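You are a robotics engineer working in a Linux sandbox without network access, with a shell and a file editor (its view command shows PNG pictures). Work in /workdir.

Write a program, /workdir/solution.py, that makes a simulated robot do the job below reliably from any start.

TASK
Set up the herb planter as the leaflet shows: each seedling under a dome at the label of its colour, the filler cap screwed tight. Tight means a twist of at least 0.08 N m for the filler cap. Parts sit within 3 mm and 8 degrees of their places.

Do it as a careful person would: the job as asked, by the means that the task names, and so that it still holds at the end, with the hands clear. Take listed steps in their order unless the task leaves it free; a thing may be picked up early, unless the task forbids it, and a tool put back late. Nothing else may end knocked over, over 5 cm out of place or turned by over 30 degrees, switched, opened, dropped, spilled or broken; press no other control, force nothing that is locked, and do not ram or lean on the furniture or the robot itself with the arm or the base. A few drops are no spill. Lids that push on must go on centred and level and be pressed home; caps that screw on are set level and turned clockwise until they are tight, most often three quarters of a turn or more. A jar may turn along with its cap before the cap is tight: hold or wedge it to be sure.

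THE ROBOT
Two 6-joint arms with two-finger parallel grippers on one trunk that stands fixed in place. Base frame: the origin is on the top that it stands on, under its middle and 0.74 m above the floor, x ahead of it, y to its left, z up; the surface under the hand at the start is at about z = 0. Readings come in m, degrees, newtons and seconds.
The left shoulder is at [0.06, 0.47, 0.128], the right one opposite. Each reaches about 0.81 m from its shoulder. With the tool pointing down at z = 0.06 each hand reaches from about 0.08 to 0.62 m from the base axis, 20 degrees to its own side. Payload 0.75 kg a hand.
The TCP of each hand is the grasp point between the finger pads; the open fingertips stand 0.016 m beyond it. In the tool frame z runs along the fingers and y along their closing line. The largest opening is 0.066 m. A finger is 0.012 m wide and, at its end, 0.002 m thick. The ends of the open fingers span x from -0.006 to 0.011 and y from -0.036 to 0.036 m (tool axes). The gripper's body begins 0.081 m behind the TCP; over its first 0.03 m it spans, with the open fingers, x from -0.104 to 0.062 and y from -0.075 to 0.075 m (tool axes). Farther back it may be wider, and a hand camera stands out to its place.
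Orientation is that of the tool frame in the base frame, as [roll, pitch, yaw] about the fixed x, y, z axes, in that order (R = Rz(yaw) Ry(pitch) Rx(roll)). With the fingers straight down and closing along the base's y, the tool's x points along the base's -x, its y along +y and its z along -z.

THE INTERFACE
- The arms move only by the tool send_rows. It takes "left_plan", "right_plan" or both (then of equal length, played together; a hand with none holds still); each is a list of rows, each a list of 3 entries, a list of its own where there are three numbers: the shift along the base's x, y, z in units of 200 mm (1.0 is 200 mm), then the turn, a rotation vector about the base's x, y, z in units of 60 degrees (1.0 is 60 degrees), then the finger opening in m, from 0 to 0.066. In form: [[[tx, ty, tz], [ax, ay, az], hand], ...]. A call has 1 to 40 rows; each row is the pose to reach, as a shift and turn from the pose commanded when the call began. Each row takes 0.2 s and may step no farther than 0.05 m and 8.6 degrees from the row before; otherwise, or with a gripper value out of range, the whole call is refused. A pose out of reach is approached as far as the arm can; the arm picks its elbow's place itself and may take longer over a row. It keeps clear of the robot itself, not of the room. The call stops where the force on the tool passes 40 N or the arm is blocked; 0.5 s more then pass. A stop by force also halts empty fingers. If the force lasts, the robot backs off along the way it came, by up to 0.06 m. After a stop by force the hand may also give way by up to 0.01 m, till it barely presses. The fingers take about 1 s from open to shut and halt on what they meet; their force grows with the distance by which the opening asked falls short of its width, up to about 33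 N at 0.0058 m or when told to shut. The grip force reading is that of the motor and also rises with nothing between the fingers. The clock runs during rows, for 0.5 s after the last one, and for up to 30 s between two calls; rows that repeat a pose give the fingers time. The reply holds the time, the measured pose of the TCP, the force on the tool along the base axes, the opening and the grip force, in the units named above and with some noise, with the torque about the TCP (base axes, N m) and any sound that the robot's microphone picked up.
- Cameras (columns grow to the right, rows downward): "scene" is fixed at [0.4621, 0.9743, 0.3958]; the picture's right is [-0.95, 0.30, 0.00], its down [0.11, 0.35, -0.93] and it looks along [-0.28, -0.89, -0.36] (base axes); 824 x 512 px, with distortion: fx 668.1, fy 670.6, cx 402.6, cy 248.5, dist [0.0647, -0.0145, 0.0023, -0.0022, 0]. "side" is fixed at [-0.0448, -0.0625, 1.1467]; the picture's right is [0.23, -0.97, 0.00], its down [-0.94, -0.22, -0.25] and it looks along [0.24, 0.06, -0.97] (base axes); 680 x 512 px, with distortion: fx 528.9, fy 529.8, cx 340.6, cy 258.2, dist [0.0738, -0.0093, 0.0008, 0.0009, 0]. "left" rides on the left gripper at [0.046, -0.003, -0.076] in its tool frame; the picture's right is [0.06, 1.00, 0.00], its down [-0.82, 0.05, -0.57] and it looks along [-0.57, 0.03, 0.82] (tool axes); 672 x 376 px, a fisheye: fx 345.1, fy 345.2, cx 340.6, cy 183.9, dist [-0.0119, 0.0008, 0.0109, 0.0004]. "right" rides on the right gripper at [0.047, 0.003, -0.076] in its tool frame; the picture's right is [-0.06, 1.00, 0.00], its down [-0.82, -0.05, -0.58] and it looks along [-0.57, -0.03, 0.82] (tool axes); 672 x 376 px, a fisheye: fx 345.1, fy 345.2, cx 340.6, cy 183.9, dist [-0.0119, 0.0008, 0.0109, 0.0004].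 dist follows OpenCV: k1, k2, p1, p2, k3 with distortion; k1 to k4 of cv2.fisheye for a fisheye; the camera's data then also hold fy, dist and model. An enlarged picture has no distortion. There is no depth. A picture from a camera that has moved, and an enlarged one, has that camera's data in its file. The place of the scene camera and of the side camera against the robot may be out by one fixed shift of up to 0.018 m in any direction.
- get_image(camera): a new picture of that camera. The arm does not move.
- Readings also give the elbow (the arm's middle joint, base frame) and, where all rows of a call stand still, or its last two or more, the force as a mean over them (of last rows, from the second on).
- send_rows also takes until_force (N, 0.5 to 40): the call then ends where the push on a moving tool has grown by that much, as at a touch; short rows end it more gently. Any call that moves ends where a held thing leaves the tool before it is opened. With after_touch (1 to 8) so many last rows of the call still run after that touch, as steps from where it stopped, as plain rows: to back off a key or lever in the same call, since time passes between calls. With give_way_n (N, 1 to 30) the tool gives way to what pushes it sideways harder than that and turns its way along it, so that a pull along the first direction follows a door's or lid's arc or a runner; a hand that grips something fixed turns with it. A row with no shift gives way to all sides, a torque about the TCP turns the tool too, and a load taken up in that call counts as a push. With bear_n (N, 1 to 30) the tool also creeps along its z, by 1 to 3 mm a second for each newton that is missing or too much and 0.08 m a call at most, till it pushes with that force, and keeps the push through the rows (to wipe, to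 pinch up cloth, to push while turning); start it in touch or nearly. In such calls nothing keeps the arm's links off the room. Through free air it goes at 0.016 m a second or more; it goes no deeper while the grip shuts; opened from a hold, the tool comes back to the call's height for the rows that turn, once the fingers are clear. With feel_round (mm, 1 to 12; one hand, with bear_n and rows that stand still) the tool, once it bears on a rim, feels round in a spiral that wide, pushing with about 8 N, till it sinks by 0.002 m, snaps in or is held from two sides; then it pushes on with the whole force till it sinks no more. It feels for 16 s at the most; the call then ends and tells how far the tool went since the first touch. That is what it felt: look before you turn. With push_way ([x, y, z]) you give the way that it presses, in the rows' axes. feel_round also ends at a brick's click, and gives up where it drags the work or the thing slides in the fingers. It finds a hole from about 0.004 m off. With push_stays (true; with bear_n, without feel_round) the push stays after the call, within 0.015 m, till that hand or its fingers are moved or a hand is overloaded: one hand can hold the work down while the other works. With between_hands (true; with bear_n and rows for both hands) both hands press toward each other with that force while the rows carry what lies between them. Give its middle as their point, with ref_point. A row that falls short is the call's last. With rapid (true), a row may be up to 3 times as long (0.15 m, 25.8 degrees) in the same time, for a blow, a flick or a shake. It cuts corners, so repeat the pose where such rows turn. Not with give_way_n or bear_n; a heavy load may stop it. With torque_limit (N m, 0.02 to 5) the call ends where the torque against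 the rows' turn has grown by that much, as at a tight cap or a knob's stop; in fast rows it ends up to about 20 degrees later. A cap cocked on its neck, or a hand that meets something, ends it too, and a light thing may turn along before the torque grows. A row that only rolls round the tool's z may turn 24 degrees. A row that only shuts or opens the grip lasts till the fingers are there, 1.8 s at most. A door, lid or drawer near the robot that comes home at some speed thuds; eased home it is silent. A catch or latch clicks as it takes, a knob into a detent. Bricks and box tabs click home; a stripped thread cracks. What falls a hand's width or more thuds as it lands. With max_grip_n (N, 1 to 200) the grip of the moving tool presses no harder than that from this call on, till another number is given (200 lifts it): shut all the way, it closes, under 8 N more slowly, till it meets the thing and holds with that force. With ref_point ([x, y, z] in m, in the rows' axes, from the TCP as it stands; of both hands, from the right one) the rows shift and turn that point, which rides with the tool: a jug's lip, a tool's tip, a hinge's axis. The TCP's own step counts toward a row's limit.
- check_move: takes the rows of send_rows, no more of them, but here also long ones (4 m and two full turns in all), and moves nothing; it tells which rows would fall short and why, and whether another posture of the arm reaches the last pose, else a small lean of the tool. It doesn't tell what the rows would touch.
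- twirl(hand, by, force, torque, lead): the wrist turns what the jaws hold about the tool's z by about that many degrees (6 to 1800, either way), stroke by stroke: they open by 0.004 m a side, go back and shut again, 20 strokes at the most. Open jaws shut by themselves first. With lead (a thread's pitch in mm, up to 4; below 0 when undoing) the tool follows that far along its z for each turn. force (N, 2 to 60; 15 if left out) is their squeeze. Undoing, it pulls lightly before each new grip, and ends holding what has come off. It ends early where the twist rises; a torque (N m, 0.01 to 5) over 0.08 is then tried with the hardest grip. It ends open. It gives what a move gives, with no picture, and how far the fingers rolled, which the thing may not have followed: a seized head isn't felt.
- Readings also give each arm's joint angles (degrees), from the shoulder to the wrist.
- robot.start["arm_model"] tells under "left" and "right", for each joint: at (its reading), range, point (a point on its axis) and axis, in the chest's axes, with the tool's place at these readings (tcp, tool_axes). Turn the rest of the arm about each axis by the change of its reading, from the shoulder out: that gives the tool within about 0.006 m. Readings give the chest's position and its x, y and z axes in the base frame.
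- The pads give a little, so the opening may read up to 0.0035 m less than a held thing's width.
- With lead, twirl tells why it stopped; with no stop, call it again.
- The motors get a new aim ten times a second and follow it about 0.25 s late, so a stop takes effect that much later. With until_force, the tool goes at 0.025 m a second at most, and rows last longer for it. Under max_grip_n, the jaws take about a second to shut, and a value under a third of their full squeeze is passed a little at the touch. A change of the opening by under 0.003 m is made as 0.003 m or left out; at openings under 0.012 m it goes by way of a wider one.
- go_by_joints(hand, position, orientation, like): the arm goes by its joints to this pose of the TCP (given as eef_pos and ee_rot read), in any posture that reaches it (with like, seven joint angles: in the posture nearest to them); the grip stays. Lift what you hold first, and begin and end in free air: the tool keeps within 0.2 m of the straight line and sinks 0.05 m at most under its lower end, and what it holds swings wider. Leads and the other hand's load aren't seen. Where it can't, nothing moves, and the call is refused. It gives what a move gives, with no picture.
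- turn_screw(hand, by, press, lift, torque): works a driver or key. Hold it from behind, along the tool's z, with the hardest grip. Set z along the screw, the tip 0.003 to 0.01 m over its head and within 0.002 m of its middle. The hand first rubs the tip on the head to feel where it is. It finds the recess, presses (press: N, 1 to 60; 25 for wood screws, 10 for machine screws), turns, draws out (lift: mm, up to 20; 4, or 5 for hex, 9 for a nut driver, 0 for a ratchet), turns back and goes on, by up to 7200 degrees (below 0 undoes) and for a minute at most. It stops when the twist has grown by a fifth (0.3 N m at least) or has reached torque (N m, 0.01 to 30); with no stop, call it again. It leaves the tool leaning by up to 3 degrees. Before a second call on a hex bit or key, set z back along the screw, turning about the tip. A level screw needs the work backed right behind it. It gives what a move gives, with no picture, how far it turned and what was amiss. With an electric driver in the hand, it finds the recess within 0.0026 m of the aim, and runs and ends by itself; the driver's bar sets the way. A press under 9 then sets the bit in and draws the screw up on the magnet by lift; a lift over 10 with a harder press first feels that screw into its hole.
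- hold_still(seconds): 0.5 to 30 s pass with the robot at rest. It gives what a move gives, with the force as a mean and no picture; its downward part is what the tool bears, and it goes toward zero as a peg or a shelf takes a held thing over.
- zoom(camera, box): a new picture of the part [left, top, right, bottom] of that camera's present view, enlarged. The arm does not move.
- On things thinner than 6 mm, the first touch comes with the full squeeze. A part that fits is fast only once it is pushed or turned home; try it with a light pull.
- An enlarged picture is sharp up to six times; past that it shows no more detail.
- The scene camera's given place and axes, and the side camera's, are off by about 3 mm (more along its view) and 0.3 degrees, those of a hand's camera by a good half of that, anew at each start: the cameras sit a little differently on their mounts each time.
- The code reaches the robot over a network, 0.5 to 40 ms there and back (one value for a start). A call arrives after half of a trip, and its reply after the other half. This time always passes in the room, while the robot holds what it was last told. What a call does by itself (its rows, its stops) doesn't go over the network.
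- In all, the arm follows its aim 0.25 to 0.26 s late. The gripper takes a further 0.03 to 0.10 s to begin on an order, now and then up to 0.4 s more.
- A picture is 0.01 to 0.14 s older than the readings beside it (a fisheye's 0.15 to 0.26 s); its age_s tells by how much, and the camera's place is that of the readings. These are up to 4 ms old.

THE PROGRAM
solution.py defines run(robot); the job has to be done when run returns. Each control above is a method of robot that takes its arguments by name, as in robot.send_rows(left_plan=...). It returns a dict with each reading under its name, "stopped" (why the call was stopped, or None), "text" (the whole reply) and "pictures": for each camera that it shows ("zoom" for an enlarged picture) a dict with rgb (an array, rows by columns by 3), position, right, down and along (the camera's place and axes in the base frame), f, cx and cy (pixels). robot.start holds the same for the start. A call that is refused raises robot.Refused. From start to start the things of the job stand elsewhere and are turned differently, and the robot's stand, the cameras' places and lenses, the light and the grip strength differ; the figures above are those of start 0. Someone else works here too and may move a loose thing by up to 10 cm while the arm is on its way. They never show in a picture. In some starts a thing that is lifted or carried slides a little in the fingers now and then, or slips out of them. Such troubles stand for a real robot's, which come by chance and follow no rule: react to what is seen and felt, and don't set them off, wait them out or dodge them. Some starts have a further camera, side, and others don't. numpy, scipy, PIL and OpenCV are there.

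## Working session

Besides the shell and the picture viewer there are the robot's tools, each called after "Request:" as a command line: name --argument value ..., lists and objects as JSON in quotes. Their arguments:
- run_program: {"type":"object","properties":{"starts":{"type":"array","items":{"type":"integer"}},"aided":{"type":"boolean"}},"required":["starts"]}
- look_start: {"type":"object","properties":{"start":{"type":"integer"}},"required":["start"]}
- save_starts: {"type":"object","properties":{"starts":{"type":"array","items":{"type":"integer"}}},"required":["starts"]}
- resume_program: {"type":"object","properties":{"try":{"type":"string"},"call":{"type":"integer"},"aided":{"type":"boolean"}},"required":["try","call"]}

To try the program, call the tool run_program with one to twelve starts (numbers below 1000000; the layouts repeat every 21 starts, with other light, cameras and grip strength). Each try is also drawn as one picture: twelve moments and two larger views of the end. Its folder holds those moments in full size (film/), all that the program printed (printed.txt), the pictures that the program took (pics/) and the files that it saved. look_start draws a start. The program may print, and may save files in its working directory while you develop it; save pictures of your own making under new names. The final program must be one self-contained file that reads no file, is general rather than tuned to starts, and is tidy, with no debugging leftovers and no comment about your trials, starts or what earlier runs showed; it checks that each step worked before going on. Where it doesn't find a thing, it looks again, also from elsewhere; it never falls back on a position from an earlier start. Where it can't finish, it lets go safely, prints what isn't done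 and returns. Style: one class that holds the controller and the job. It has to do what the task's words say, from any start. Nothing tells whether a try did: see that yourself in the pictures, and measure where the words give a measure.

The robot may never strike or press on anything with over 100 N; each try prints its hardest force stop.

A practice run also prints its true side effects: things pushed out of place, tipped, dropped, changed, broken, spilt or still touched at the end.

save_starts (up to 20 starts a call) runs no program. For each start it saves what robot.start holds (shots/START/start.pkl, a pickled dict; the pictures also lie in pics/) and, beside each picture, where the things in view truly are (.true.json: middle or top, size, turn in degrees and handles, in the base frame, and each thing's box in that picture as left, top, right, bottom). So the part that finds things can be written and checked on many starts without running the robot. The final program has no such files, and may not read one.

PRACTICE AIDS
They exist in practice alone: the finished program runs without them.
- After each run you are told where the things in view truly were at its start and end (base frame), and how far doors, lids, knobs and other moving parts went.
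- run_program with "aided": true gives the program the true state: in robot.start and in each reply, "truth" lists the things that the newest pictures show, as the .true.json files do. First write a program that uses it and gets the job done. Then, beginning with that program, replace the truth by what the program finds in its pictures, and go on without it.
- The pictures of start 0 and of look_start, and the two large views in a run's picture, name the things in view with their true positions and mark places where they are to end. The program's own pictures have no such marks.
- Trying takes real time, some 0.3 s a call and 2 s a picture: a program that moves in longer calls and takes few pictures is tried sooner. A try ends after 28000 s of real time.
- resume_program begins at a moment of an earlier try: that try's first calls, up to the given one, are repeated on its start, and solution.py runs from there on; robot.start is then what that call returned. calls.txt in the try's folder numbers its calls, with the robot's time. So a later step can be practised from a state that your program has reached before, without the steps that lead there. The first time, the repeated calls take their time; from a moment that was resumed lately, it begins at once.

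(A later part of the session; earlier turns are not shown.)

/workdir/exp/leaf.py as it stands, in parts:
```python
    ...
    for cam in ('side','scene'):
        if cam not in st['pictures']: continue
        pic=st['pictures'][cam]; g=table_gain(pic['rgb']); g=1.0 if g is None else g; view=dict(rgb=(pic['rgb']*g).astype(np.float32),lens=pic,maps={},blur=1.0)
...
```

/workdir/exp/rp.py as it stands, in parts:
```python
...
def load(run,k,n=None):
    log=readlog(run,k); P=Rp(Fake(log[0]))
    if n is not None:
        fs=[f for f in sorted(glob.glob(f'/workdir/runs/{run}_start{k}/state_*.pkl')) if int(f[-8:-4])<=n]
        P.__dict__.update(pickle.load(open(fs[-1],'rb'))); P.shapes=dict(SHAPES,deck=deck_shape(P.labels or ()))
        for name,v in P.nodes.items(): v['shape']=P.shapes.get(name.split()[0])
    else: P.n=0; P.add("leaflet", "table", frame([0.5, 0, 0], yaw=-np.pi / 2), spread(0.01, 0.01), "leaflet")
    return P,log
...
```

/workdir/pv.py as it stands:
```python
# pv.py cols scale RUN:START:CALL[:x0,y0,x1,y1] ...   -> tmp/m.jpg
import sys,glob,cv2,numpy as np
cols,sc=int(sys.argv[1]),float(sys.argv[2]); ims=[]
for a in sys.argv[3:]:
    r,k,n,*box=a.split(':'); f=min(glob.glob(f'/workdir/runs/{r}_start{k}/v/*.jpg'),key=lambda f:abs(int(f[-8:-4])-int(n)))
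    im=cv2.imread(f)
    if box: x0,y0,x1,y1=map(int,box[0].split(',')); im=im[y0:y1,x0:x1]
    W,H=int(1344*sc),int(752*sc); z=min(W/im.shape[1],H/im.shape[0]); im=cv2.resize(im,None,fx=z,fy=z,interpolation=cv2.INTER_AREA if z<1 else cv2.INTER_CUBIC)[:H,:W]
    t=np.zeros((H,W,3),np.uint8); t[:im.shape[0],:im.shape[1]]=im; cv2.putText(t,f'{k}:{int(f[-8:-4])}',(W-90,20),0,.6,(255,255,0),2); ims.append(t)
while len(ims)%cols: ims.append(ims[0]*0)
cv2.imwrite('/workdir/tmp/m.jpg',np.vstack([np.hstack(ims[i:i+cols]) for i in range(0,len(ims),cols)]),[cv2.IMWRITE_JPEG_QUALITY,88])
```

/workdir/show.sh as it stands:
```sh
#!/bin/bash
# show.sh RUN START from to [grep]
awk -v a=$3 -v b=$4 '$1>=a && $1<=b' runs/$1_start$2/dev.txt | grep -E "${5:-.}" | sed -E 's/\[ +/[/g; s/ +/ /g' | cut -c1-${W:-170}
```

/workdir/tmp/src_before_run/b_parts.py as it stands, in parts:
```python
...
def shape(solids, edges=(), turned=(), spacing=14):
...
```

```bash
cd /workdir && python3 pv.py 2 0.6 011:4:364 011:4:366 011:4:368 011:4:374
```

```text
(no output)
```

View /workdir/tmp/m.jpg

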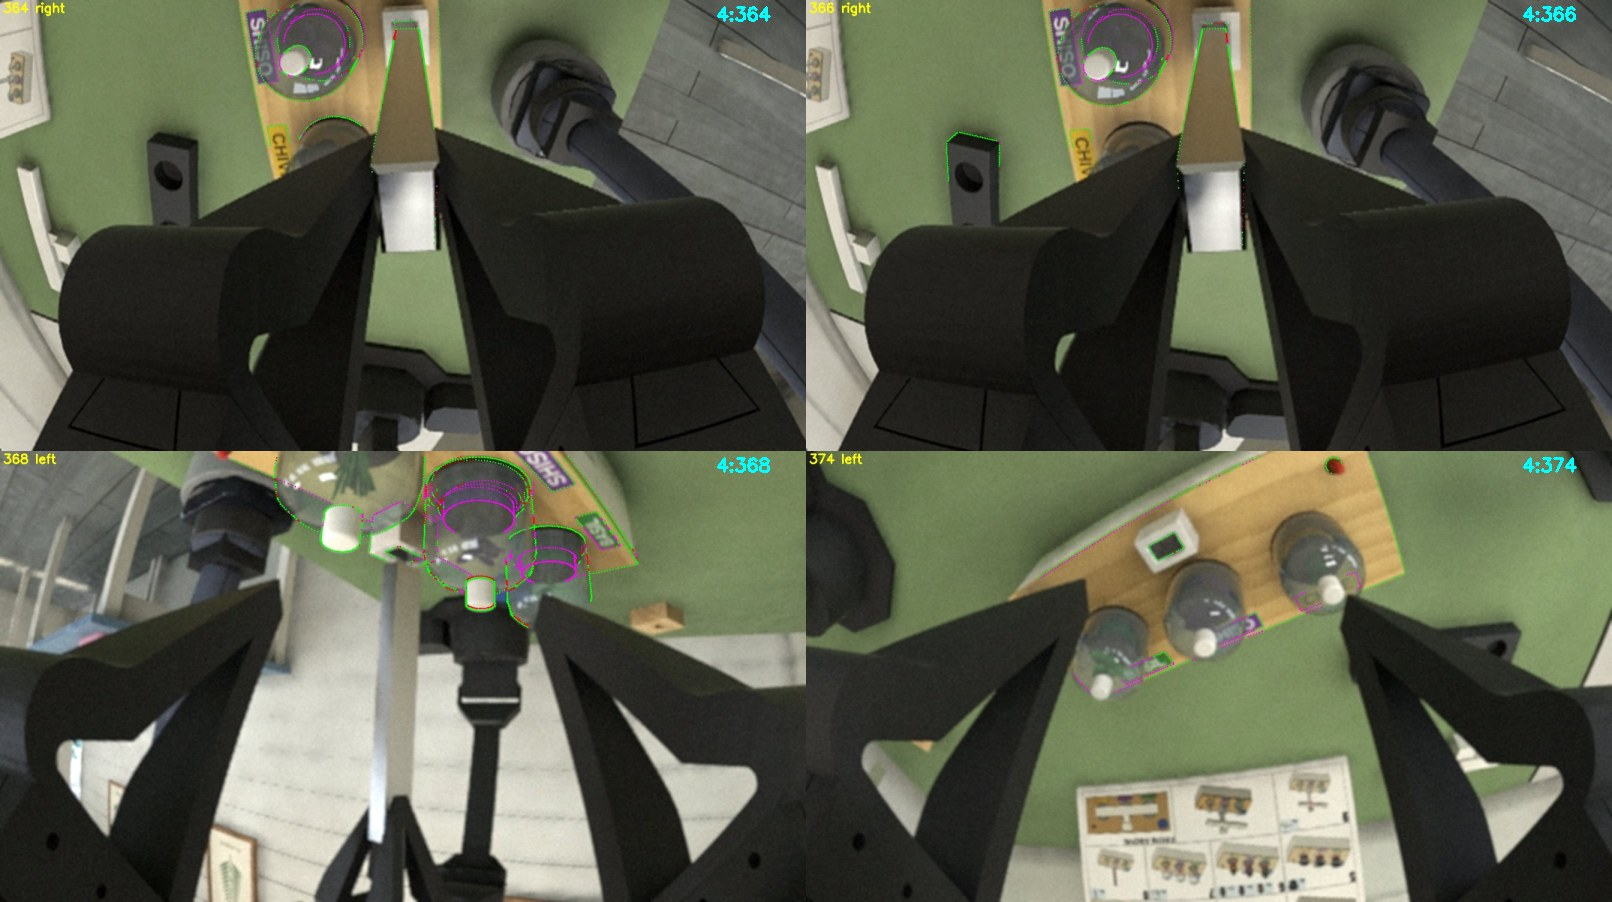

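```bash
cd /workdir && W=175 ./show.sh 011 7 366 440 "post|hood|lower|steer|grip|TROUBLE|doubt|REPLY" | grep -v "STATE" | cut -d' ' -f1,2,5- | head -90
```

```text
 366 PLAN post right lean 0 cost 0.2 None
 369 post True sh 0.93 len 54 shown 0.87 chi 2.2 d [-0.14 0.54 0.60] [0.03 -0.04 0.20] err [8.34 2.79 0.26] tilt 0.0/0 yaw 0.3
 370 steer right free miss [0.58 0.22 0.39] rot [-0.01 -0.01 0.11] z 185.3 lag [-0.11 -0.65 -0.37 0.07 -0.05 0.02]
 371 post True sh 0.96 len 53 shown 0.84 chi 0.5 d [-0.06 -0.07 0.60] [-0.03 0.06 0.03] err [8.38 2.77 0.32] tilt 0.1/0 yaw 0.2
 372 steer right touch miss [0.80 -0.02 -0.78] rot [-0.04 0.08 0.06] z 153.3 lag [0.11 -0.54 -0.27 0.09 -0.28 0.14]
 373 grip right 0.0000 width 10.9
 374 steer right free miss [-0.02 0.35 0.26] rot [-0.11 0.11 0.07] z 199.5 lag [-0.02 -1.10 -0.54 0.13 0.14 0.05]
 377 post True sh 0.98 len 46 shown 0.82 chi 22.4 d [3.64 -0.04 -6.14] [-0.06 -1.39 0.56] err [3.98 1.13 -2.02] tilt 1.6/0 yaw 0.4
 378 steer right free miss [-0.42 -0.15 2.53] rot [-0.06 -0.12 -0.04] z 267.2 lag [-0.16 -1.45 -0.59 0.22 0.29 0.12]
 379 post True sh 0.95 len 54 shown 0.87 chi 7.0 d [0.17 0.06 -8.26] [-0.17 -0.06 -2.41] err [4.49 1.26 -5.40] tilt 0.3/1 yaw -2.0
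 379 doubt deck post 0.70
 381 post True sh 0.91 len 107 shown 0.90 chi 14.1 d [-2.23 -0.95 -4.44] [-0.65 0.58 3.01] err [4.26 1.20 -10.92] tilt 0.5/2 yaw -0.4
 382 post True sh 0.81 len 78 shown 0.38 chi 8.7 d [-0.96 0.68 0.38] [-0.42 0.09 1.67] err [4.16 1.49 -11.44] tilt 0.6/2 yaw 0.7
 383 steer right free miss [0.88 1.64 -2.87] rot [-0.16 0.35 0.11] z 270.1 lag [0.15 -0.55 -0.77 -0.17 0.23 0.11]
 384 steer right free miss [-0.30 0.03 -0.77] rot [-0.27 0.26 0.12] z 270.1 lag [-0.02 -0.66 -0.70 -0.04 0.43 0.27]
 385 steer right free miss [0.01 -0.17 1.27] rot [0.10 -0.17 0.11] z 270.1 lag [-0.03 -0.98 -0.58 0.14 0.17 0.25]
 386 steer right touch miss [0.10 0.04 0.75] rot [-0.07 0.13 0.12] z 261.6 lag [0.02 -1.20 -0.57 -0.02 0.29 0.28]
 386 lower post 0.0225 0.0217
 387 steer right touch miss [0.58 0.94 -1.05] rot [-0.08 0.03 0.13] z 253.1 lag [-0.04 -1.10 -0.36 0.08 -0.11 0.25]
 387 lower post 0.0140 0.0150
 388 steer right touch miss [-0.03 0.43 2.57] rot [0.21 -0.10 -0.07] z 244.6 lag [-0.05 -0.90 -0.68 0.01 0.21 0.17]
 388 lower post 0.0055 0.0029
 389 steer right touch miss [-0.03 -0.19 2.17] rot [0.11 -0.19 0.04] z 236.1 lag [0.11 -1.52 -0.40 -0.07 0.06 0.03]
 389 lower post -0.0030 -0.0052
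 390 grip right 0.0320 width 31.9
 391 steer right free miss [0.19 -0.09 0.68] rot [0.11 -0.00 0.07] z 283.6 lag [0.01 -0.88 -0.64 -0.08 0.22 0.20]
 392 grip right 0.0660 width 66.0
 393 post True sh 0.90 len 50 shown 0.84 chi 2.4 d [0.39 -0.44 2.72] [-0.12 -0.18 -0.30] err [4.08 2.63 -2.54] tilt 0.3/0 yaw 0.9
 393 DONE post [-0.09 -0.03 -1.44] [-0.04 -0.27 -0.16] {'name': 'lamp post', 'centre': [0.232, -0.098, 0.159], 'size': [0.02, 0.012, 0.16], 'yaw': 100.0, 'tilt': 0, 
 393 PLAN hood left lean -30 cost 2.0 None
 397 hood True sh 1.00 len 121 shown 0.39 chi 0.5 d [-0.09 -0.15 0.07] [0.06 -0.05 0.13] err [0.99 4.76 0.05] tilt 0.1/0 yaw 0.9
 398 steer left free miss [-1.08 2.03 -1.03] rot [-0.40 0.24 0.06] z 53.3 lag [-0.04 -1.10 -0.11 0.29 -0.04 -0.18]
 399 hood True sh 0.96 len 141 shown 0.43 chi 0.8 d [-0.37 0.17 0.02] [0.15 -0.01 0.11] err [0.89 4.78 0.05] tilt 0.1/0 yaw 0.9
 400 steer left touch miss [0.42 -0.58 -0.22] rot [0.23 0.08 0.24] z 34.8 lag [0.12 -1.02 -0.26 -0.24 -0.38 0.49]
 401 grip left 0.0000 width 25.4
 402 steer left free miss [0.56 0.49 1.41] rot [0.20 -0.38 0.05] z 77.1 lag [0.07 -1.91 -0.29 0.17 -0.22 0.11]
 405 hood True sh 0.71 len 85 shown 0.27 chi 1.8 d [0.74 -0.32 0.32] [0.34 -0.39 0.11] err [3.77 2.13 0.66] tilt 1.1/1 yaw 0.9
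 406 steer left free miss [-0.25 1.18 6.27] rot [-0.13 -0.45 -0.10] z 280.2 lag [0.12 -2.35 -0.67 -0.10 0.17 -0.06]
 407 steer left free miss [0.08 -2.33 -6.46] rot [0.10 0.34 -0.07] z 280.2 lag [-0.03 -1.87 -0.05 0.03 -0.29 -0.18]
 408 steer left free miss [0.91 0.08 -0.71] rot [-0.16 -0.04 0.02] z 280.2 lag [-0.08 -1.75 0.07 -0.05 -0.52 -0.10]
 409 hood True sh 0.77 len 94 shown 0.28 chi 2.3 d [0.33 0.22 -0.28] [-0.13 -0.04 -0.16] err [4.39 1.61 0.06] tilt 0.4/0 yaw 0.7
 409 doubt post hood 0.85
 411 post True sh 0.94 len 31 shown 0.34 chi 0.3 d [-0.05 0.42 0.47] [0.12 -0.05 0.03] err [4.25 2.74 -2.48] tilt 0.3/0 yaw 0.8
 411 hood True sh 0.87 len 83 shown 0.49 chi 1.1 d [0.02 -0.16 -0.25] [-0.24 0.21 -0.31] err [4.20 1.70 -0.04] tilt 0.3/0 yaw 0.5
 412 post True sh 0.92 len 84 shown 0.38 chi 0.2 d [0.00 0.18 0.18] [0.07 0.10 0.16] err [4.21 2.97 -2.40] tilt 0.3/0 yaw 1.0
 412 hood True sh 0.94 len 145 shown 0.39 chi 0.7 d [-0.22 -0.07 0.08] [0.06 0.12 0.02] err [4.22 1.72 -0.13] tilt 0.2/0 yaw 0.5
 413 steer left free miss [-0.43 -0.46 0.39] rot [0.12 -0.05 0.20] z 274.6 lag [-0.11 -2.09 -0.45 -0.06 -0.17 0.07]
 414 steer left free miss [0.13 -1.66 -0.83] rot [-0.28 -0.28 -0.28] z 274.6 lag [-0.12 -1.54 -0.31 0.16 -0.38 -0.33]
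 415 steer left free miss [-0.93 -0.67 0.38] rot [0.17 -0.07 -0.05] z 274.6 lag [-0.17 -1.46 -0.49 -0.11 -0.22 -0.18]
 416 steer left free miss [1.52 -0.95 -2.18] rot [-0.12 -0.27 -0.17] z 274.6 lag [-0.04 -1.63 0.16 -0.11 -0.81 -0.17]
 417 steer left touch miss [-0.04 -0.19 -2.25] rot [0.16 0.22 -0.33] z 266.6 lag [0.17 -1.93 -0.17 -0.21 -0.33 -0.14]
 417 lower hood 0.0210 0.0233
 418 steer left touch miss [0.05 -1.42 -4.87] rot [0.19 0.34 0.00] z 258.6 lag [0.14 -1.61 -0.22 -0.28 -0.47 -0.03]
 418 lower hood 0.0130 0.0179
 419 steer left touch miss [0.32 -1.02 -0.27] rot [0.06 -0.15 0.06] z 287.6 lag [0.02 -1.32 -0.69 -0.21 -0.18 -0.02]
 419 TROUBLE RuntimeError: the hood does not go home
 420 grip left 0.0000 width 25.4
 423 hood True sh 0.70 len 85 shown 0.28 chi 0.3 d [0.17 0.11 -0.00] [-0.01 -0.17 0.09] err [4.17 1.97 -0.24] tilt 0.3/0 yaw 0.7
 424 steer left free miss [-0.27 0.02 -1.82] rot [0.37 0.42 -0.08] z 280.6 lag [-0.02 -1.74 -0.70 -0.35 0.21 -0.04]
 425 hood True sh 0.82 len 98 shown 0.28 chi 1.6 d [-0.00 -0.14 -0.25] [0.04 -0.05 0.09] err [4.62 1.66 0.25] tilt 0.8/1 yaw 0.1
 427 post True sh 0.96 len 31 shown 0.33 chi 0.2 d [0.10 0.27 0.12] [0.07 0.03 0.16] err [3.40 2.94 -2.38] tilt 0.3/0 yaw 1.0
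 427 hood True sh 0.84 len 78 shown 0.46 chi 0.7 d [-0.35 -0.01 0.05] [-0.05 0.29 -0.11] err [3.92 1.60 0.05] tilt 0.7/1 yaw 0.1
 428 post True sh 0.97 len 88 shown 0.38 chi 1.6 d [0.00 0.16 1.06] [0.02 0.03 0.47] err [3.37 3.13 -2.07] tilt 0.2/0 yaw 1.2
 428 hood True sh 0.96 len 145 shown 0.38 chi 2.0 d [-0.26 -0.04 0.29] [0.09 0.11 0.02] err [3.95 1.64 0.01] tilt 0.7/1 yaw 0.1
 429 steer left free miss [-0.81 -0.57 -2.19] rot [0.19 0.21 0.12] z 275.0 lag [0.10 -1.85 -0.19 -0.27 -0.28 0.10]
 430 steer left free miss [0.98 0.35 0.61] rot [0.08 -0.20 -0.21] z 275.0 lag [0.05 -1.57 -0.05 -0.33 -0.49 0.07]
 431 steer left free miss [0.68 0.14 -0.75] rot [-0.06 0.02 0.04] z 275.0 lag [0.17 -1.98 -0.08 -0.11 -0.42 0.09]
 432 steer left free miss [-0.99 -0.17 1.53] rot [0.13 -0.01 -0.16] z 275.0 lag [0.06 -1.83 -0.73 -0.12 0.09 -0.14]
 433 steer left touch miss [-0.22 -0.29 -0.33] rot [0.01 -0.00 -0.07] z 267.0 lag [-0.12 -1.92 -0.27 -0.12 -0.31 -0.20]
 433 lower hood 0.0210 0.0213
 434 steer left touch miss [0.09 0.19 -1.11] rot [-0.02 0.10 0.00] z 259.0 lag [-0.08 -1.97 -0.07 -0.11 -0.36 0.07]
 434 lower hood 0.0130 0.0141
 435 steer left touch miss [0.11 0.18 0.80] rot [-0.05 0.01 0.07] z 251.0 lag [0.00 -1.94 -0.45 -0.01 -0.10 0.09]
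 435 lower hood 0.0050 0.0042
 436 steer left touch miss [-0.57 0.17 -5.95] rot [0.25 0.80 -0.04] z 243.0 lag [0.02 -1.57 -0.03 -0.27 -0.07 0.12]
 436 lower hood -0.0030 0.0030
 437 grip left 0.0540 width 54.2
 438 steer left free miss [-0.38 -0.53 -0.87] rot [0.19 0.22 0.18] z 284.5 lag [0.01 -0.95 -0.93 -0.23 0.34 0.10]
 439 grip left 0.0660 width 66.0
 440 hood True sh 0.93 len 104 shown 0.37 chi 25.9 d [0.85 -3.62 2.56] [3.50 -0.37 -0.32] err [4.44 1.78 -0.42] tilt 3.5/3 yaw 0.9
 440 PLAN hood right lean 0 cost 0.1 None
```

```bash
cd /workdir && W=150 ./show.sh 011 3 423 490 " post  *(True|False)|lower|TROUBLE|doubt|REPLY|DONE|grip" | grep -v "STATE" | cut -d' ' -f2,5- | head -60; echo; W=150 ./show.sh 011 0 371 568 " post  *(True|False)|lower|TROUBLE|REPLY|DONE" | grep -v "STATE" | cut -d' ' -f2,5- | head -70
```

```text
423 DONE dome 3 [-1.40 -0.03 0.30] [0.17 -0.21 0.06] {'name': 'seedling dome', 'centre': [0.268, -0.15, 0.116], 'size': [0.058, 0.058, 0.06
426 post True sh 0.91 len 45 shown 0.87 chi 2.2 d [-0.07 0.27 0.73] [0.26 -0.11 -0.59] err [2.60 3.05 0.07] tilt 0.1/0 yaw -0.1
428 post True sh 0.95 len 53 shown 0.86 chi 2.3 d [-0.11 0.42 -0.03] [0.08 0.28 -0.03] err [2.52 3.09 0.05] tilt 0.2/0 yaw -0.1
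430 grip right 0.0000 width 11.1
434 post True sh 0.89 len 45 shown 0.88 chi 0.7 d [-0.41 -0.50 -0.17] [0.08 -0.02 -0.21] err [0.66 2.88 -0.68] tilt 0.5/0 yaw 0.1
436 post True sh 0.87 len 60 shown 0.97 chi 6.8 d [-1.53 0.27 -0.04] [-0.12 0.49 -0.08] err [0.87 2.47 -0.41] tilt 0.3/0 yaw 0.1
436 doubt deck post 0.49
438 post True sh 0.92 len 106 shown 0.86 chi 0.7 d [0.12 -0.32 0.08] [-0.04 -0.21 -0.31] err [0.94 3.22 -0.53] tilt 0.2/0 yaw -0.1
439 post True sh 1.00 len 72 shown 0.29 chi 8.8 d [-0.53 0.67 0.05] [0.09 0.12 0.03] err [1.05 3.44 -0.59] tilt 0.3/0 yaw 0.0
444 lower post 0.0225 0.0252
445 lower post 0.0140 0.0250
446 TROUBLE RuntimeError: the post does not go home
447 grip right 0.0000 width 11.1
450 post True sh 0.82 len 56 shown 0.94 chi 18.7 d [-2.64 -1.69 1.90] [-0.79 1.38 -0.03] err [1.27 4.10 -0.67] tilt 0.8/1 yaw 0.2
452 post True sh 0.82 len 54 shown 0.93 chi 3.5 d [-0.72 -0.76 0.36] [-0.32 0.36 0.11] err [0.78 3.82 -0.93] tilt 0.1/2 yaw 0.2
454 post True sh 0.94 len 117 shown 0.95 chi 8.3 d [0.86 -0.76 1.48] [-0.18 -0.12 0.01] err [1.33 4.40 0.33] tilt 0.1/2 yaw 0.2
455 post True sh 1.00 len 50 shown 0.34 chi 1.0 d [0.13 0.25 -0.03] [0.02 -0.04 0.18] err [1.26 4.48 0.30] tilt 0.1/2 yaw 0.3
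460 lower post 0.0225 0.0280
461 TROUBLE RuntimeError: the post does not go home
462 grip right 0.0000 width 11.1
465 post True sh 0.74 len 50 shown 0.97 chi 1.0 d [0.64 -0.03 0.35] [0.01 -0.45 -0.16] err [0.66 4.77 -0.60] tilt 0.2/2 yaw 0.2
467 post True sh 0.80 len 55 shown 0.96 chi 2.4 d [-0.83 -0.30 0.41] [-0.02 0.26 -0.19] err [1.07 4.74 -0.15] tilt 0.2/2 yaw 0.2
469 post True sh 0.92 len 105 shown 0.85 chi 32.6 d [2.43 -1.75 0.73] [-0.64 -0.73 -0.07] err [-0.39 3.58 0.82] tilt 0.9/2 yaw 0.3
470 post True sh 0.99 len 72 shown 0.29 chi 2.5 d [0.54 0.91 -0.56] [0.68 -0.93 0.66] err [-0.43 3.93 -0.12] tilt 1.3/2 yaw 0.8
474 lower post 0.0225 0.0264
475 lower post 0.0140 0.0164
476 lower post 0.0055 0.0038
477 lower post -0.0030 0.0014
478 grip right 0.0320 width 32.0
480 grip right 0.0660 width 66.0
481 post True sh 0.89 len 41 shown 0.86 chi 0.6 d [-0.12 0.01 1.46] [-0.12 -0.30 -0.24] err [0.42 2.25 0.13] tilt 0.1/0 yaw 0.2
481 DONE post [0.04 0.07 1.21] [-0.03 -0.11 0.01] {'name': 'lamp post', 'centre': [0.327, -0.068, 0.159], 'size': [0.02, 0.012, 0.16], 'yaw

371 DONE dome 3 [-0.29 0.76 -0.15] [0.18 0.21 0.12] {'name': 'seedling dome', 'centre': [0.201, -0.011, 0.116], 'size': [0.058, 0.058, 0.069
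374 post True sh 0.95 len 36 shown 1.00 chi 13.2 d [-0.62 0.29 -6.54] [0.35 -0.07 -1.12] err [10.43 1.73 0.11] tilt 0.1/0 yaw 0.1
376 post True sh 0.99 len 34 shown 0.88 chi 23.0 d [4.28 -0.36 -9.20] [0.06 -1.86 -0.14] err [11.32 2.55 -4.38] tilt 0.7/0 yaw 0.0
383 post True sh 0.94 len 31 shown 0.79 chi 1.9 d [0.77 -0.27 -2.34] [0.04 -0.54 0.06] err [6.58 1.59 -7.26] tilt 0.4/1 yaw 0.7
385 post True sh 1.00 len 32 shown 0.76 chi 11.6 d [0.20 -0.34 -1.11] [0.32 0.01 0.06] err [6.36 0.87 -7.20] tilt 0.4/1 yaw 0.6
387 TROUBLE RuntimeError: the tank is not where it was
398 post True sh 1.00 len 33 shown 0.79 chi 0.4 d [0.17 -0.40 -0.35] [0.08 -0.15 0.08] err [5.92 1.66 -7.22] tilt 0.3/1 yaw 0.7
402 post True sh 1.00 len 33 shown 0.79 chi 1.1 d [0.22 -0.43 -0.34] [-0.07 0.01 0.06] err [5.68 1.63 -7.20] tilt 0.1/1 yaw 0.7
404 TROUBLE RuntimeError: the tank is not where it was
418 post True sh 1.00 len 32 shown 0.76 chi 29.8 d [0.48 -0.80 -5.36] [-0.26 -0.08 0.10] err [6.21 -1.06 -7.89] tilt 0.3/3 yaw 0.8
422 post True sh 0.96 len 25 shown 0.62 chi 8.2 d [0.02 -0.08 0.05] [-0.46 -0.02 -0.48] err [6.12 -1.61 -8.78] tilt 0.3/3 yaw 0.3
424 TROUBLE RuntimeError: the tank is not where it was
434 post True sh 1.00 len 32 shown 0.76 chi 0.4 d [-0.38 1.08 -0.31] [0.42 0.29 0.41] err [13.97 2.50 -7.82] tilt 0.2/3 yaw 0.4
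436 post True sh 0.97 len 31 shown 0.76 chi 1.9 d [-0.25 0.96 -1.16] [0.36 0.10 0.20] err [13.74 2.42 -7.44] tilt 0.2/3 yaw 0.8
441 lower post -0.0030 -0.0035
445 post True sh 0.98 len 34 shown 1.00 chi 5.5 d [7.16 0.22 0.67] [0.01 0.20 -0.31] err [15.47 4.23 0.02] tilt 0.0/0 yaw 1.1
447 post True sh 0.95 len 39 shown 1.00 chi 0.7 d [-0.11 0.13 0.76] [0.04 -0.02 -0.05] err [15.50 4.24 0.04] tilt 0.0/0 yaw 1.1
449 post True sh 0.98 len 41 shown 1.00 chi 1.8 d [0.05 -0.02 0.71] [0.14 0.05 0.19] err [15.44 4.36 0.06] tilt 0.0/0 yaw 1.2
455 post True sh 1.00 len 30 shown 0.71 chi 22.4 d [-0.16 -0.52 -4.90] [0.02 0.40 -0.10] err [6.48 -4.95 0.02] tilt 0.1/7 yaw 1.0
457 post True sh 0.97 len 31 shown 0.76 chi 0.7 d [-0.16 -0.57 -0.30] [-0.11 0.11 -0.14] err [6.66 -4.51 0.31] tilt 0.2/7 yaw 0.9
459 post True sh 0.95 len 114 shown 0.86 chi 10.6 d [-8.24 -2.73 -0.17] [-0.87 2.95 1.56] err [5.60 -1.22 -0.66] tilt 2.4/7 yaw 1.7
460 post True sh 1.00 len 78 shown 0.32 chi 12.5 d [-4.89 1.67 -0.12] [0.43 1.85 0.55] err [6.29 0.95 -0.56] tilt 3.8/7 yaw 2.2
464 lower post 0.0225 0.0280
465 TROUBLE RuntimeError: the post does not go home
469 post True sh 0.96 len 26 shown 0.64 chi 1.1 d [-1.26 0.28 0.23] [0.07 0.44 -0.74] err [5.38 0.11 0.20] tilt 0.2/3 yaw 2.0
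471 post True sh 0.97 len 31 shown 0.76 chi 1.1 d [-0.97 0.16 0.21] [0.14 0.33 -0.61] err [5.71 0.61 0.38] tilt 0.5/3 yaw 1.8
473 post True sh 0.95 len 111 shown 0.86 chi 0.7 d [-0.96 0.42 -0.25] [0.21 0.35 -0.27] err [6.13 1.56 0.01] tilt 0.7/3 yaw 1.7
474 post True sh 0.93 len 80 shown 0.35 chi 7.1 d [-1.84 0.97 -0.35] [0.17 0.66 -0.22] err [6.46 2.35 -0.03] tilt 1.2/3 yaw 1.5
479 lower post 0.0225 0.0280
480 TROUBLE RuntimeError: the post does not go home
482 TROUBLE RuntimeError: no free way for the right arm
485 post True sh 0.97 len 31 shown 0.76 chi 0.6 d [-0.44 0.06 0.27] [0.08 0.31 -0.37] err [6.28 1.66 1.02] tilt 0.8/2 yaw 2.0
487 post True sh 0.97 len 30 shown 0.74 chi 6.4 d [-0.25 -0.15 0.01] [0.31 0.07 -0.27] err [5.62 2.28 0.88] tilt 0.5/2 yaw 2.1
489 post True sh 0.97 len 115 shown 0.86 chi 9.3 d [-2.34 -0.00 -1.69] [-0.09 0.60 -0.27] err [6.60 2.15 0.24] tilt 1.0/2 yaw 1.9
490 post True sh 0.99 len 78 shown 0.32 chi 5.9 d [-0.67 0.64 -0.42] [-0.06 0.24 -0.08] err [6.80 2.35 0.21] tilt 1.2/2 yaw 1.9
495 lower post 0.0225 0.0270
496 TROUBLE RuntimeError: the post does not go home
500 post True sh 1.00 len 31 shown 0.74 chi 0.9 d [0.64 0.22 0.01] [0.34 -0.35 -0.70] err [6.27 3.78 0.25] tilt 0.4/0 yaw 1.0
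502 post True sh 0.93 len 28 shown 0.71 chi 23.9 d [0.07 0.03 -5.12] [0.04 0.27 -0.24] err [5.82 2.77 -4.12] tilt 0.4/1 yaw 0.7
504 post True sh 0.95 len 110 shown 0.87 chi 2.6 d [3.13 -0.85 0.73] [-0.47 -1.12 0.71] err [5.02 1.69 -4.35] tilt 0.7/1 yaw 2.1
505 post True sh 1.00 len 83 shown 0.34 chi 7.2 d [0.40 0.58 0.46] [-0.08 -0.16 0.01] err [5.30 2.01 -4.44] tilt 0.6/1 yaw 2.0
508 lower post 0.0225 0.0246
509 lower post 0.0140 0.0236
510 TROUBLE RuntimeError: the post does not go home
516 post True sh 1.00 len 31 shown 0.74 chi 8.7 d [1.72 -0.11 -2.38] [-1.06 -1.12 -0.06] err [8.93 7.02 -2.61] tilt 1.4/1 yaw 1.4
518 post True sh 1.00 len 31 shown 0.74 chi 1.3 d [0.49 -0.09 -0.91] [-0.06 -0.15 -0.33] err [8.35 7.58 -3.38] tilt 0.2/2 yaw 2.1
520 lower post -0.0030 -0.0027
524 post True sh 1.00 len 38 shown 1.00 chi 7.2 d [-4.46 3.19 0.60] [-0.19 -0.17 -1.52] err [8.64 6.92 0.02] tilt 0.1/0 yaw 1.3
529 post True sh 1.00 len 41 shown 1.00 chi 4.3 d [-0.91 0.50 1.88] [-0.05 0.05 0.13] err [8.61 6.73 0.05] tilt 0.1/0 yaw 1.4
531 post True sh 1.00 len 42 shown 1.00 chi 4.4 d [-0.34 0.06 1.55] [0.11 0.27 0.12] err [8.47 6.93 0.11] tilt 0.1/0 yaw 1.4
538 post True sh 0.91 len 29 shown 0.76 chi 3.1 d [-0.12 -0.09 -1.50] [0.36 0.58 0.04] err [7.07 9.62 1.57] tilt 0.7/3 yaw 1.5
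540 post True sh 1.00 len 31 shown 0.74 chi 1.5 d [0.00 -0.13 -0.80] [0.02 0.01 -0.20] err [6.96 9.76 0.78] tilt 0.2/3 yaw 1.3
542 post True sh 0.89 len 102 shown 0.86 chi 1.9 d [0.91 0.66 0.00] [0.17 -0.17 0.70] err [7.16 9.59 0.54] tilt 0.3/3 yaw 1.5
543 post True sh 0.99 len 77 shown 0.31 chi 11.2 d [1.71 -0.59 0.01] [-0.10 -0.54 1.30] err [6.98 9.15 0.62] tilt 0.6/3 yaw 2.4
548 lower post 0.0225 0.0286
549 TROUBLE RuntimeError: the post does not go home
553 post True sh 0.90 len 28 shown 0.74 chi 24.4 d [0.00 0.06 -4.65] [-0.04 0.18 -0.79] err [6.94 7.60 -3.45] tilt 0.2/2 yaw 1.7
555 post True sh 0.90 len 27 shown 0.71 chi 11.9 d [0.16 -0.59 -0.45] [0.27 -0.15 -0.55] err [6.81 6.91 -3.05] tilt 0.3/2 yaw 0.8
557 post True sh 0.95 len 110 shown 0.87 chi 0.9 d [-0.81 -1.87 0.54] [-0.67 0.30 0.32] err [6.56 7.69 -3.43] tilt 0.6/2 yaw 1.0
558 post True sh 0.99 len 73 shown 0.30 chi 1.3 d [0.39 -0.17 0.19] [0.00 -0.13 0.54] err [6.43 7.19 -3.36] tilt 0.6/2 yaw 1.3
561 lower post 0.0225 0.0234
562 lower post 0.0140 0.0143
563 lower post 0.0055 0.0048
564 lower post -0.0030 -0.0020
568 post True sh 0.88 len 34 shown 1.00 chi 8.9 d [0.40 0.38 -6.43] [-0.08 0.35 -0.94] err [6.47 5.84 -4.33] tilt 0.5/0 yaw 0.9
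568 DONE post [-0.21 -0.26 -3.24] [-0.25 0.47 -0.37] {'name': 'lamp post', 'centre': [0.261, 0.07, 0.159], 'size': [0.02, 0.012, 0.16], 'ya
```

```bash
cd /workdir && python3 pv.py 2 0.6 011:0:376 011:0:455 011:0:459 011:0:460 && cat pv.py exp/rp.py
```

```text
# pv.py cols scale RUN:START:CALL[:x0,y0,x1,y1] ...   -> tmp/m.jpg
import sys,glob,cv2,numpy as np
cols,sc=int(sys.argv[1]),float(sys.argv[2]); ims=[]
for a in sys.argv[3:]:
    r,k,n,*box=a.split(':'); f=min(glob.glob(f'/workdir/runs/{r}_start{k}/v/*.jpg'),key=lambda f:abs(int(f[-8:-4])-int(n)))
    im=cv2.imread(f)
    if box: x0,y0,x1,y1=map(int,box[0].split(',')); im=im[y0:y1,x0:x1]
    W,H=int(1344*sc),int(752*sc); z=min(W/im.shape[1],H/im.shape[0]); im=cv2.resize(im,None,fx=z,fy=z,interpolation=cv2.INTER_AREA if z<1 else cv2.INTER_CUBIC)[:H,:W]
    t=np.zeros((H,W,3),np.uint8); t[:im.shape[0],:im.shape[1]]=im; cv2.putText(t,f'{k}:{int(f[-8:-4])}',(W-90,20),0,.6,(255,255,0),2); ims.append(t)
while len(ims)%cols: ims.append(ims[0]*0)
cv2.imwrite('/workdir/tmp/m.jpg',np.vstack([np.hstack(ims[i:i+cols]) for i in range(0,len(ims),cols)]),[cv2.IMWRITE_JPEG_QUALITY,88])
# passive replay helpers:  P,log=load('010',9[,state]);  for n,view in views(P,log,a,b): ...
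import sys,pickle,glob,os
exec(''.join(open(f).read() for f in sorted(glob.glob('/workdir/src/[a-z]_*.py'))))
np.set_printoptions(precision=2,suppress=True,linewidth=200)
def readlog(run,k):
    f=open(f'/workdir/runs/{run}_start{k}/log.pkl','rb'); out=[]
    while True:
        try: out.append(pickle.load(f))
        except EOFError: return out
class Fake:
    def __init__(s,start): s.start=start
class Rp(Planter):
    def call(s,control,**a): return s.pending
def load(run,k,n=None):
    log=readlog(run,k); P=Rp(Fake(log[0]))
    if n is not None:
        fs=[f for f in sorted(glob.glob(f'/workdir/runs/{run}_start{k}/state_*.pkl')) if int(f[-8:-4])<=n]
        P.__dict__.update(pickle.load(open(fs[-1],'rb'))); P.shapes=dict(SHAPES,deck=deck_shape(P.labels or ()))
        for name,v in P.nodes.items(): v['shape']=P.shapes.get(name.split()[0])
    else: P.n=0; P.add("leaflet", "table", frame([0.5, 0, 0], yaw=-np.pi / 2), spread(0.01, 0.01), "leaflet")
    return P,log
def views(P,log,upto):
    for r in log:
        if P.n<r['n']<=upto:
            if 'left_eef_pos' in r: P.read(r)
            elif r['control'] in('get_image','zoom'):
                P.pending=r; P.truth=r.get('truth'); h=r['args']['camera']
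                yield r['n'],(P.look(h) if r['control']=='get_image' else P.look(h,np.array([.3,0,0])))
    P.n=upto
def overlay(view,found,pad=25,size=330,label=''):
    uv=project(view['lens'],apply(found['pose'],found['edges']['P'])); c=(uv.min(0)+uv.max(0))/2; h=(uv.max(0)-uv.min(0)).max()/2+pad; z=size/(2*h)
    M=np.array([[z,0,size/2-c[0]*z],[0,z,size/2-c[1]*z]]); im=cv2.warpAffine(np.clip(view['rgb'][...,::-1]*1.15,0,255).astype(np.uint8),M,(size,size),flags=cv2.INTER_CUBIC)
    for u,q,e in zip(uv*z+M[:,2],found['quality'],found['residual']):
        cv2.circle(im,tuple(int(x) for x in np.round(u*8)),8,(0,255,0) if q>.25 and abs(e)<1.2*view['blur'] else (0,0,255) if q>.25 else (255,0,255),-1,shift=3)
    cv2.putText(im,label+' %.2f/%d'%(found['share'],found['length']),(3,15),0,.5,(0,255,255),1); return im
def sheet(ims,cols,name='/workdir/tmp/m.jpg'):
    ims=list(ims)
    while len(ims)%cols: ims.append(ims[0]*0)
    cv2.imwrite(name,np.vstack([np.hstack(ims[i:i+cols]) for i in range(0,len(ims),cols)]),[cv2.IMWRITE_JPEG_QUALITY,88])
```

View /workdir/tmp/m.jpg

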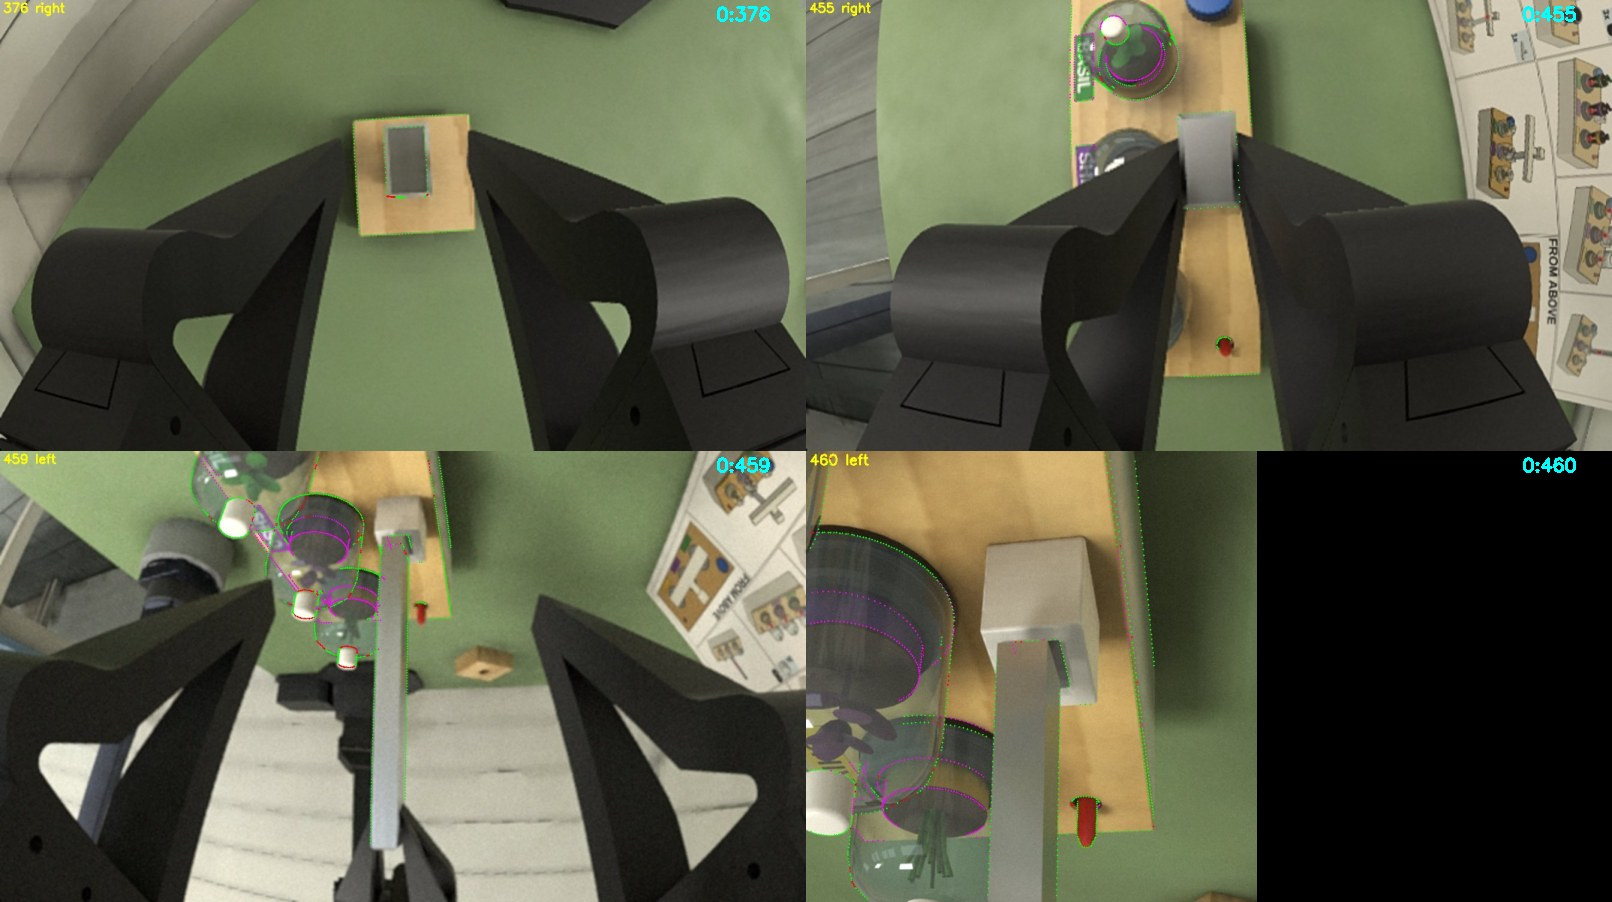

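```bash
cd /workdir && W=170 ./show.sh 011 3 436 446 " (post|deck)  *(True|False)|lower|steer" | cut -d' ' -f2,5- ; python3 pv.py 3 0.4 011:3:436 011:3:438 011:3:439 011:7:409 011:7:411 011:7:412 011:3:454 011:3:455 011:3:470
```

```text
436 deck True sh 0.84 len 93 shown 0.21 chi 0.7 d [-0.23 0.35 -0.02] [-0.10 0.11 -0.10] err [0.43 2.85 3.09] tilt 0.0/0 yaw 0.2
436 post True sh 0.87 len 60 shown 0.97 chi 6.8 d [-1.53 0.27 -0.04] [-0.12 0.49 -0.08] err [0.87 2.47 -0.41] tilt 0.3/0 yaw 0.1
438 deck True sh 0.90 len 133 shown 0.37 chi 1.3 d [-0.04 -0.58 0.00] [-0.22 -0.00 -0.20] err [0.31 2.90 3.09] tilt 0.0/0 yaw 0.1
438 post True sh 0.92 len 106 shown 0.86 chi 0.7 d [0.12 -0.32 0.08] [-0.04 -0.21 -0.31] err [0.94 3.22 -0.53] tilt 0.2/0 yaw -0.1
439 deck True sh 0.97 len 123 shown 0.13 chi 11.7 d [-0.38 0.75 0.84] [-0.04 0.06 0.14] err [0.98 3.03 3.11] tilt 0.0/0 yaw 0.2
439 post True sh 1.00 len 72 shown 0.29 chi 8.8 d [-0.53 0.67 0.05] [0.09 0.12 0.03] err [1.05 3.44 -0.59] tilt 0.3/0 yaw 0.0
440 steer right free miss [0.62 -0.17 3.38] rot [-0.04 0.07 -0.07] z 258.8 lag [-0.05 -1.18 -1.29 0.17 0.53 -0.24]
441 steer right free miss [0.81 0.41 -3.13] rot [0.14 -0.15 0.04] z 258.8 lag [-0.20 -1.25 -0.39 0.08 -0.10 -0.22]
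442 steer right free miss [-0.29 -1.10 -0.74] rot [0.13 -0.35 0.04] z 258.8 lag [-0.16 -1.32 -0.31 0.08 0.17 -0.16]
443 steer right free miss [0.59 0.99 -1.43] rot [-0.04 0.26 0.05] z 258.8 lag [-0.02 -1.56 -0.05 0.05 -0.41 -0.01]
444 steer right touch miss [-0.51 -0.83 -2.66] rot [0.24 -0.27 0.02] z 250.3 lag [-0.19 -1.80 0.23 0.20 -0.22 -0.20]
444 lower post 0.0225 0.0252
445 steer right touch miss [-0.12 -0.35 -10.89] rot [0.81 -1.20 0.00] z 241.8 lag [-0.17 -1.05 0.58 0.16 -0.22 -0.30]
445 lower post 0.0140 0.0250
446 steer right touch miss [0.97 0.86 -1.70] rot [-0.02 -0.16 -0.12] z 272.8 lag [0.03 -0.99 -0.80 0.04 0.04 0.01]
```

View /workdir/tmp/m.jpg

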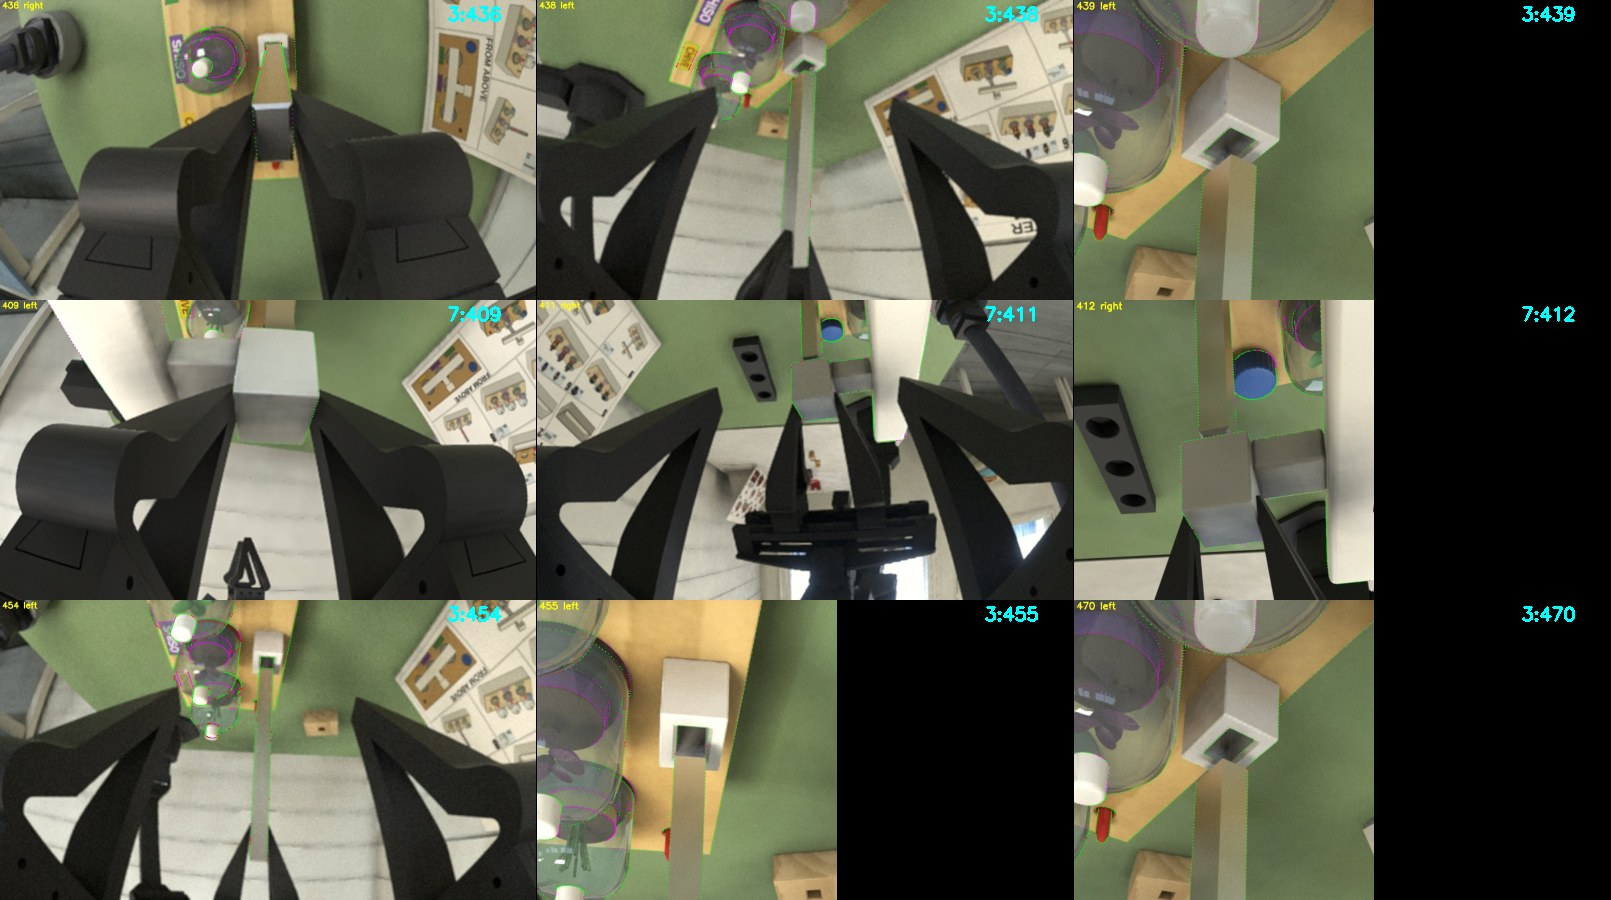

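```bash
cd /workdir && cat > exp/zz.py <<'E'
# zz.py cols size RUN:START:CALL[:x0,y0,x1,y1]  raw pictures from log -> tmp/m.jpg
import sys,pickle,cv2,numpy as np
def pic(run,k,n,cache={}):
    if (run,k) not in cache:
        cache.clear(); f=open(f'/workdir/runs/{run}_start{k}/log.pkl','rb'); d={}
        while True:
            try: r=pickle.load(f)
            except EOFError: break
            if r['control'] in('get_image','zoom'): d[r['n']]=list(r['pictures'].values())[0]['rgb']
        cache[run,k]=d
    d=cache[run,k]; return d[min(d,key=lambda m:abs(m-n))]
cols,size=int(sys.argv[1]),int(sys.argv[2]); ims=[]
for a in sys.argv[3:]:
    r,k,n,*box=a.split(':'); im=pic(r,k,int(n))[...,::-1]
    if box: x0,y0,x1,y1=map(int,box[0].split(',')); im=im[y0:y1,x0:x1]
    z=size/max(im.shape[:2]); im=cv2.resize(np.clip(im*1.25,0,255).astype(np.uint8),None,fx=z,fy=z,interpolation=cv2.INTER_CUBIC)[:size,:size]
    t=np.zeros((size,size,3),np.uint8); t[:im.shape[0],:im.shape[1]]=im; cv2.putText(t,f'{k}:{n}',(5,18),0,.6,(255,255,0),2); ims.append(t)
while len(ims)%cols: ims.append(ims[0]*0)
cv2.imwrite('/workdir/tmp/m.jpg',np.vstack([np.hstack(ims[i:i+cols]) for i in range(0,len(ims),cols)]),[cv2.IMWRITE_JPEG_QUALITY,90])
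E
for k in 0 3 4 7 9 12 13 15; do echo $k $(grep -E "^ *[0-9]+ +[0-9]+ +[0-9]+ (post \[|sleeve \[|MISSING)" runs/011_start$k/dev.txt | cut -c1-4,17-100 | head -5); done
```

```text
0 44 MISSING ['sleeve', 'post'] 49 sleeve [np.float32(-0.10976464), np.float32(0.19031057)] 52 post [np.float64(0.9375494484211021), np.float64(0.8883403981649803)] 55 post [np.float64(0.9700837906757752), np.float64(0.560956244681954)]
3 44 MISSING ['sleeve', 'post'] 49 sleeve [np.float32(-0.07251574), np.float32(0.31709677)] 52 post [np.float64(0.8773268354193827), np.float64(0.9341998630113744)] 55 post [np.float64(0.6054971601886551), np.float64(0.9843777644106844)]
4 44 MISSING ['sleeve', 'post'] 49 sleeve [np.float32(0.28932542), np.float32(-0.047424633)] 52 post [np.float64(0.9454797497549422), np.float64(0.9737488802416565)] 55 post [np.float64(0.5655413371747681), np.float64(0.9624546919021001)]
7 44 MISSING ['sleeve', 'post'] 51 sleeve [np.float32(-0.06467238), np.float32(0.32067445)] 54 post [np.float64(0.6325875820564052), np.float64(0.9912894927749841)]
9 45 MISSING ['sleeve', 'post'] 50 sleeve [np.float32(-0.082617775), np.float32(0.11712006)] 53 post [np.float64(0.8527789304834769), np.float64(0.9777528827326994)] 56 post [np.float64(0.8816402809695479), np.float64(1.0)] 59 post [np.float64(0.6408012350234702), np.float64(0.9958862677573362)]
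12 44 MISSING ['sleeve', 'post'] 49 sleeve [np.float32(0.19059648), np.float32(-0.00215408)] 52 post [np.float64(0.9477849379778054), np.float64(0.40650839950424494)]
13 45 MISSING ['hood', 'float', 'dome 3', 'sleeve', 'post'] 78 sleeve [np.float32(-0.068920575), np.float32(0.35372606)] 81 post [np.float64(0.7985669273119178), np.float64(0.987025012824172)]
15 44 MISSING ['sleeve', 'post'] 49 sleeve [np.float32(-0.036227413), np.float32(0.03222598)] 55 sleeve [np.float32(-0.13217132), np.float32(0.078762405)] 61 sleeve [np.float32(-0.12079408), np.float32(0.060936302)] 67 sleeve [np.float32(-0.13099732), np.float32(0.039831117)]
```

```bash
cd /workdir && python3 exp/zz.py 3 530 011:0:52 011:0:55 011:3:439 011:3:55 011:7:412 011:7:54
```

```text
(no output)
```

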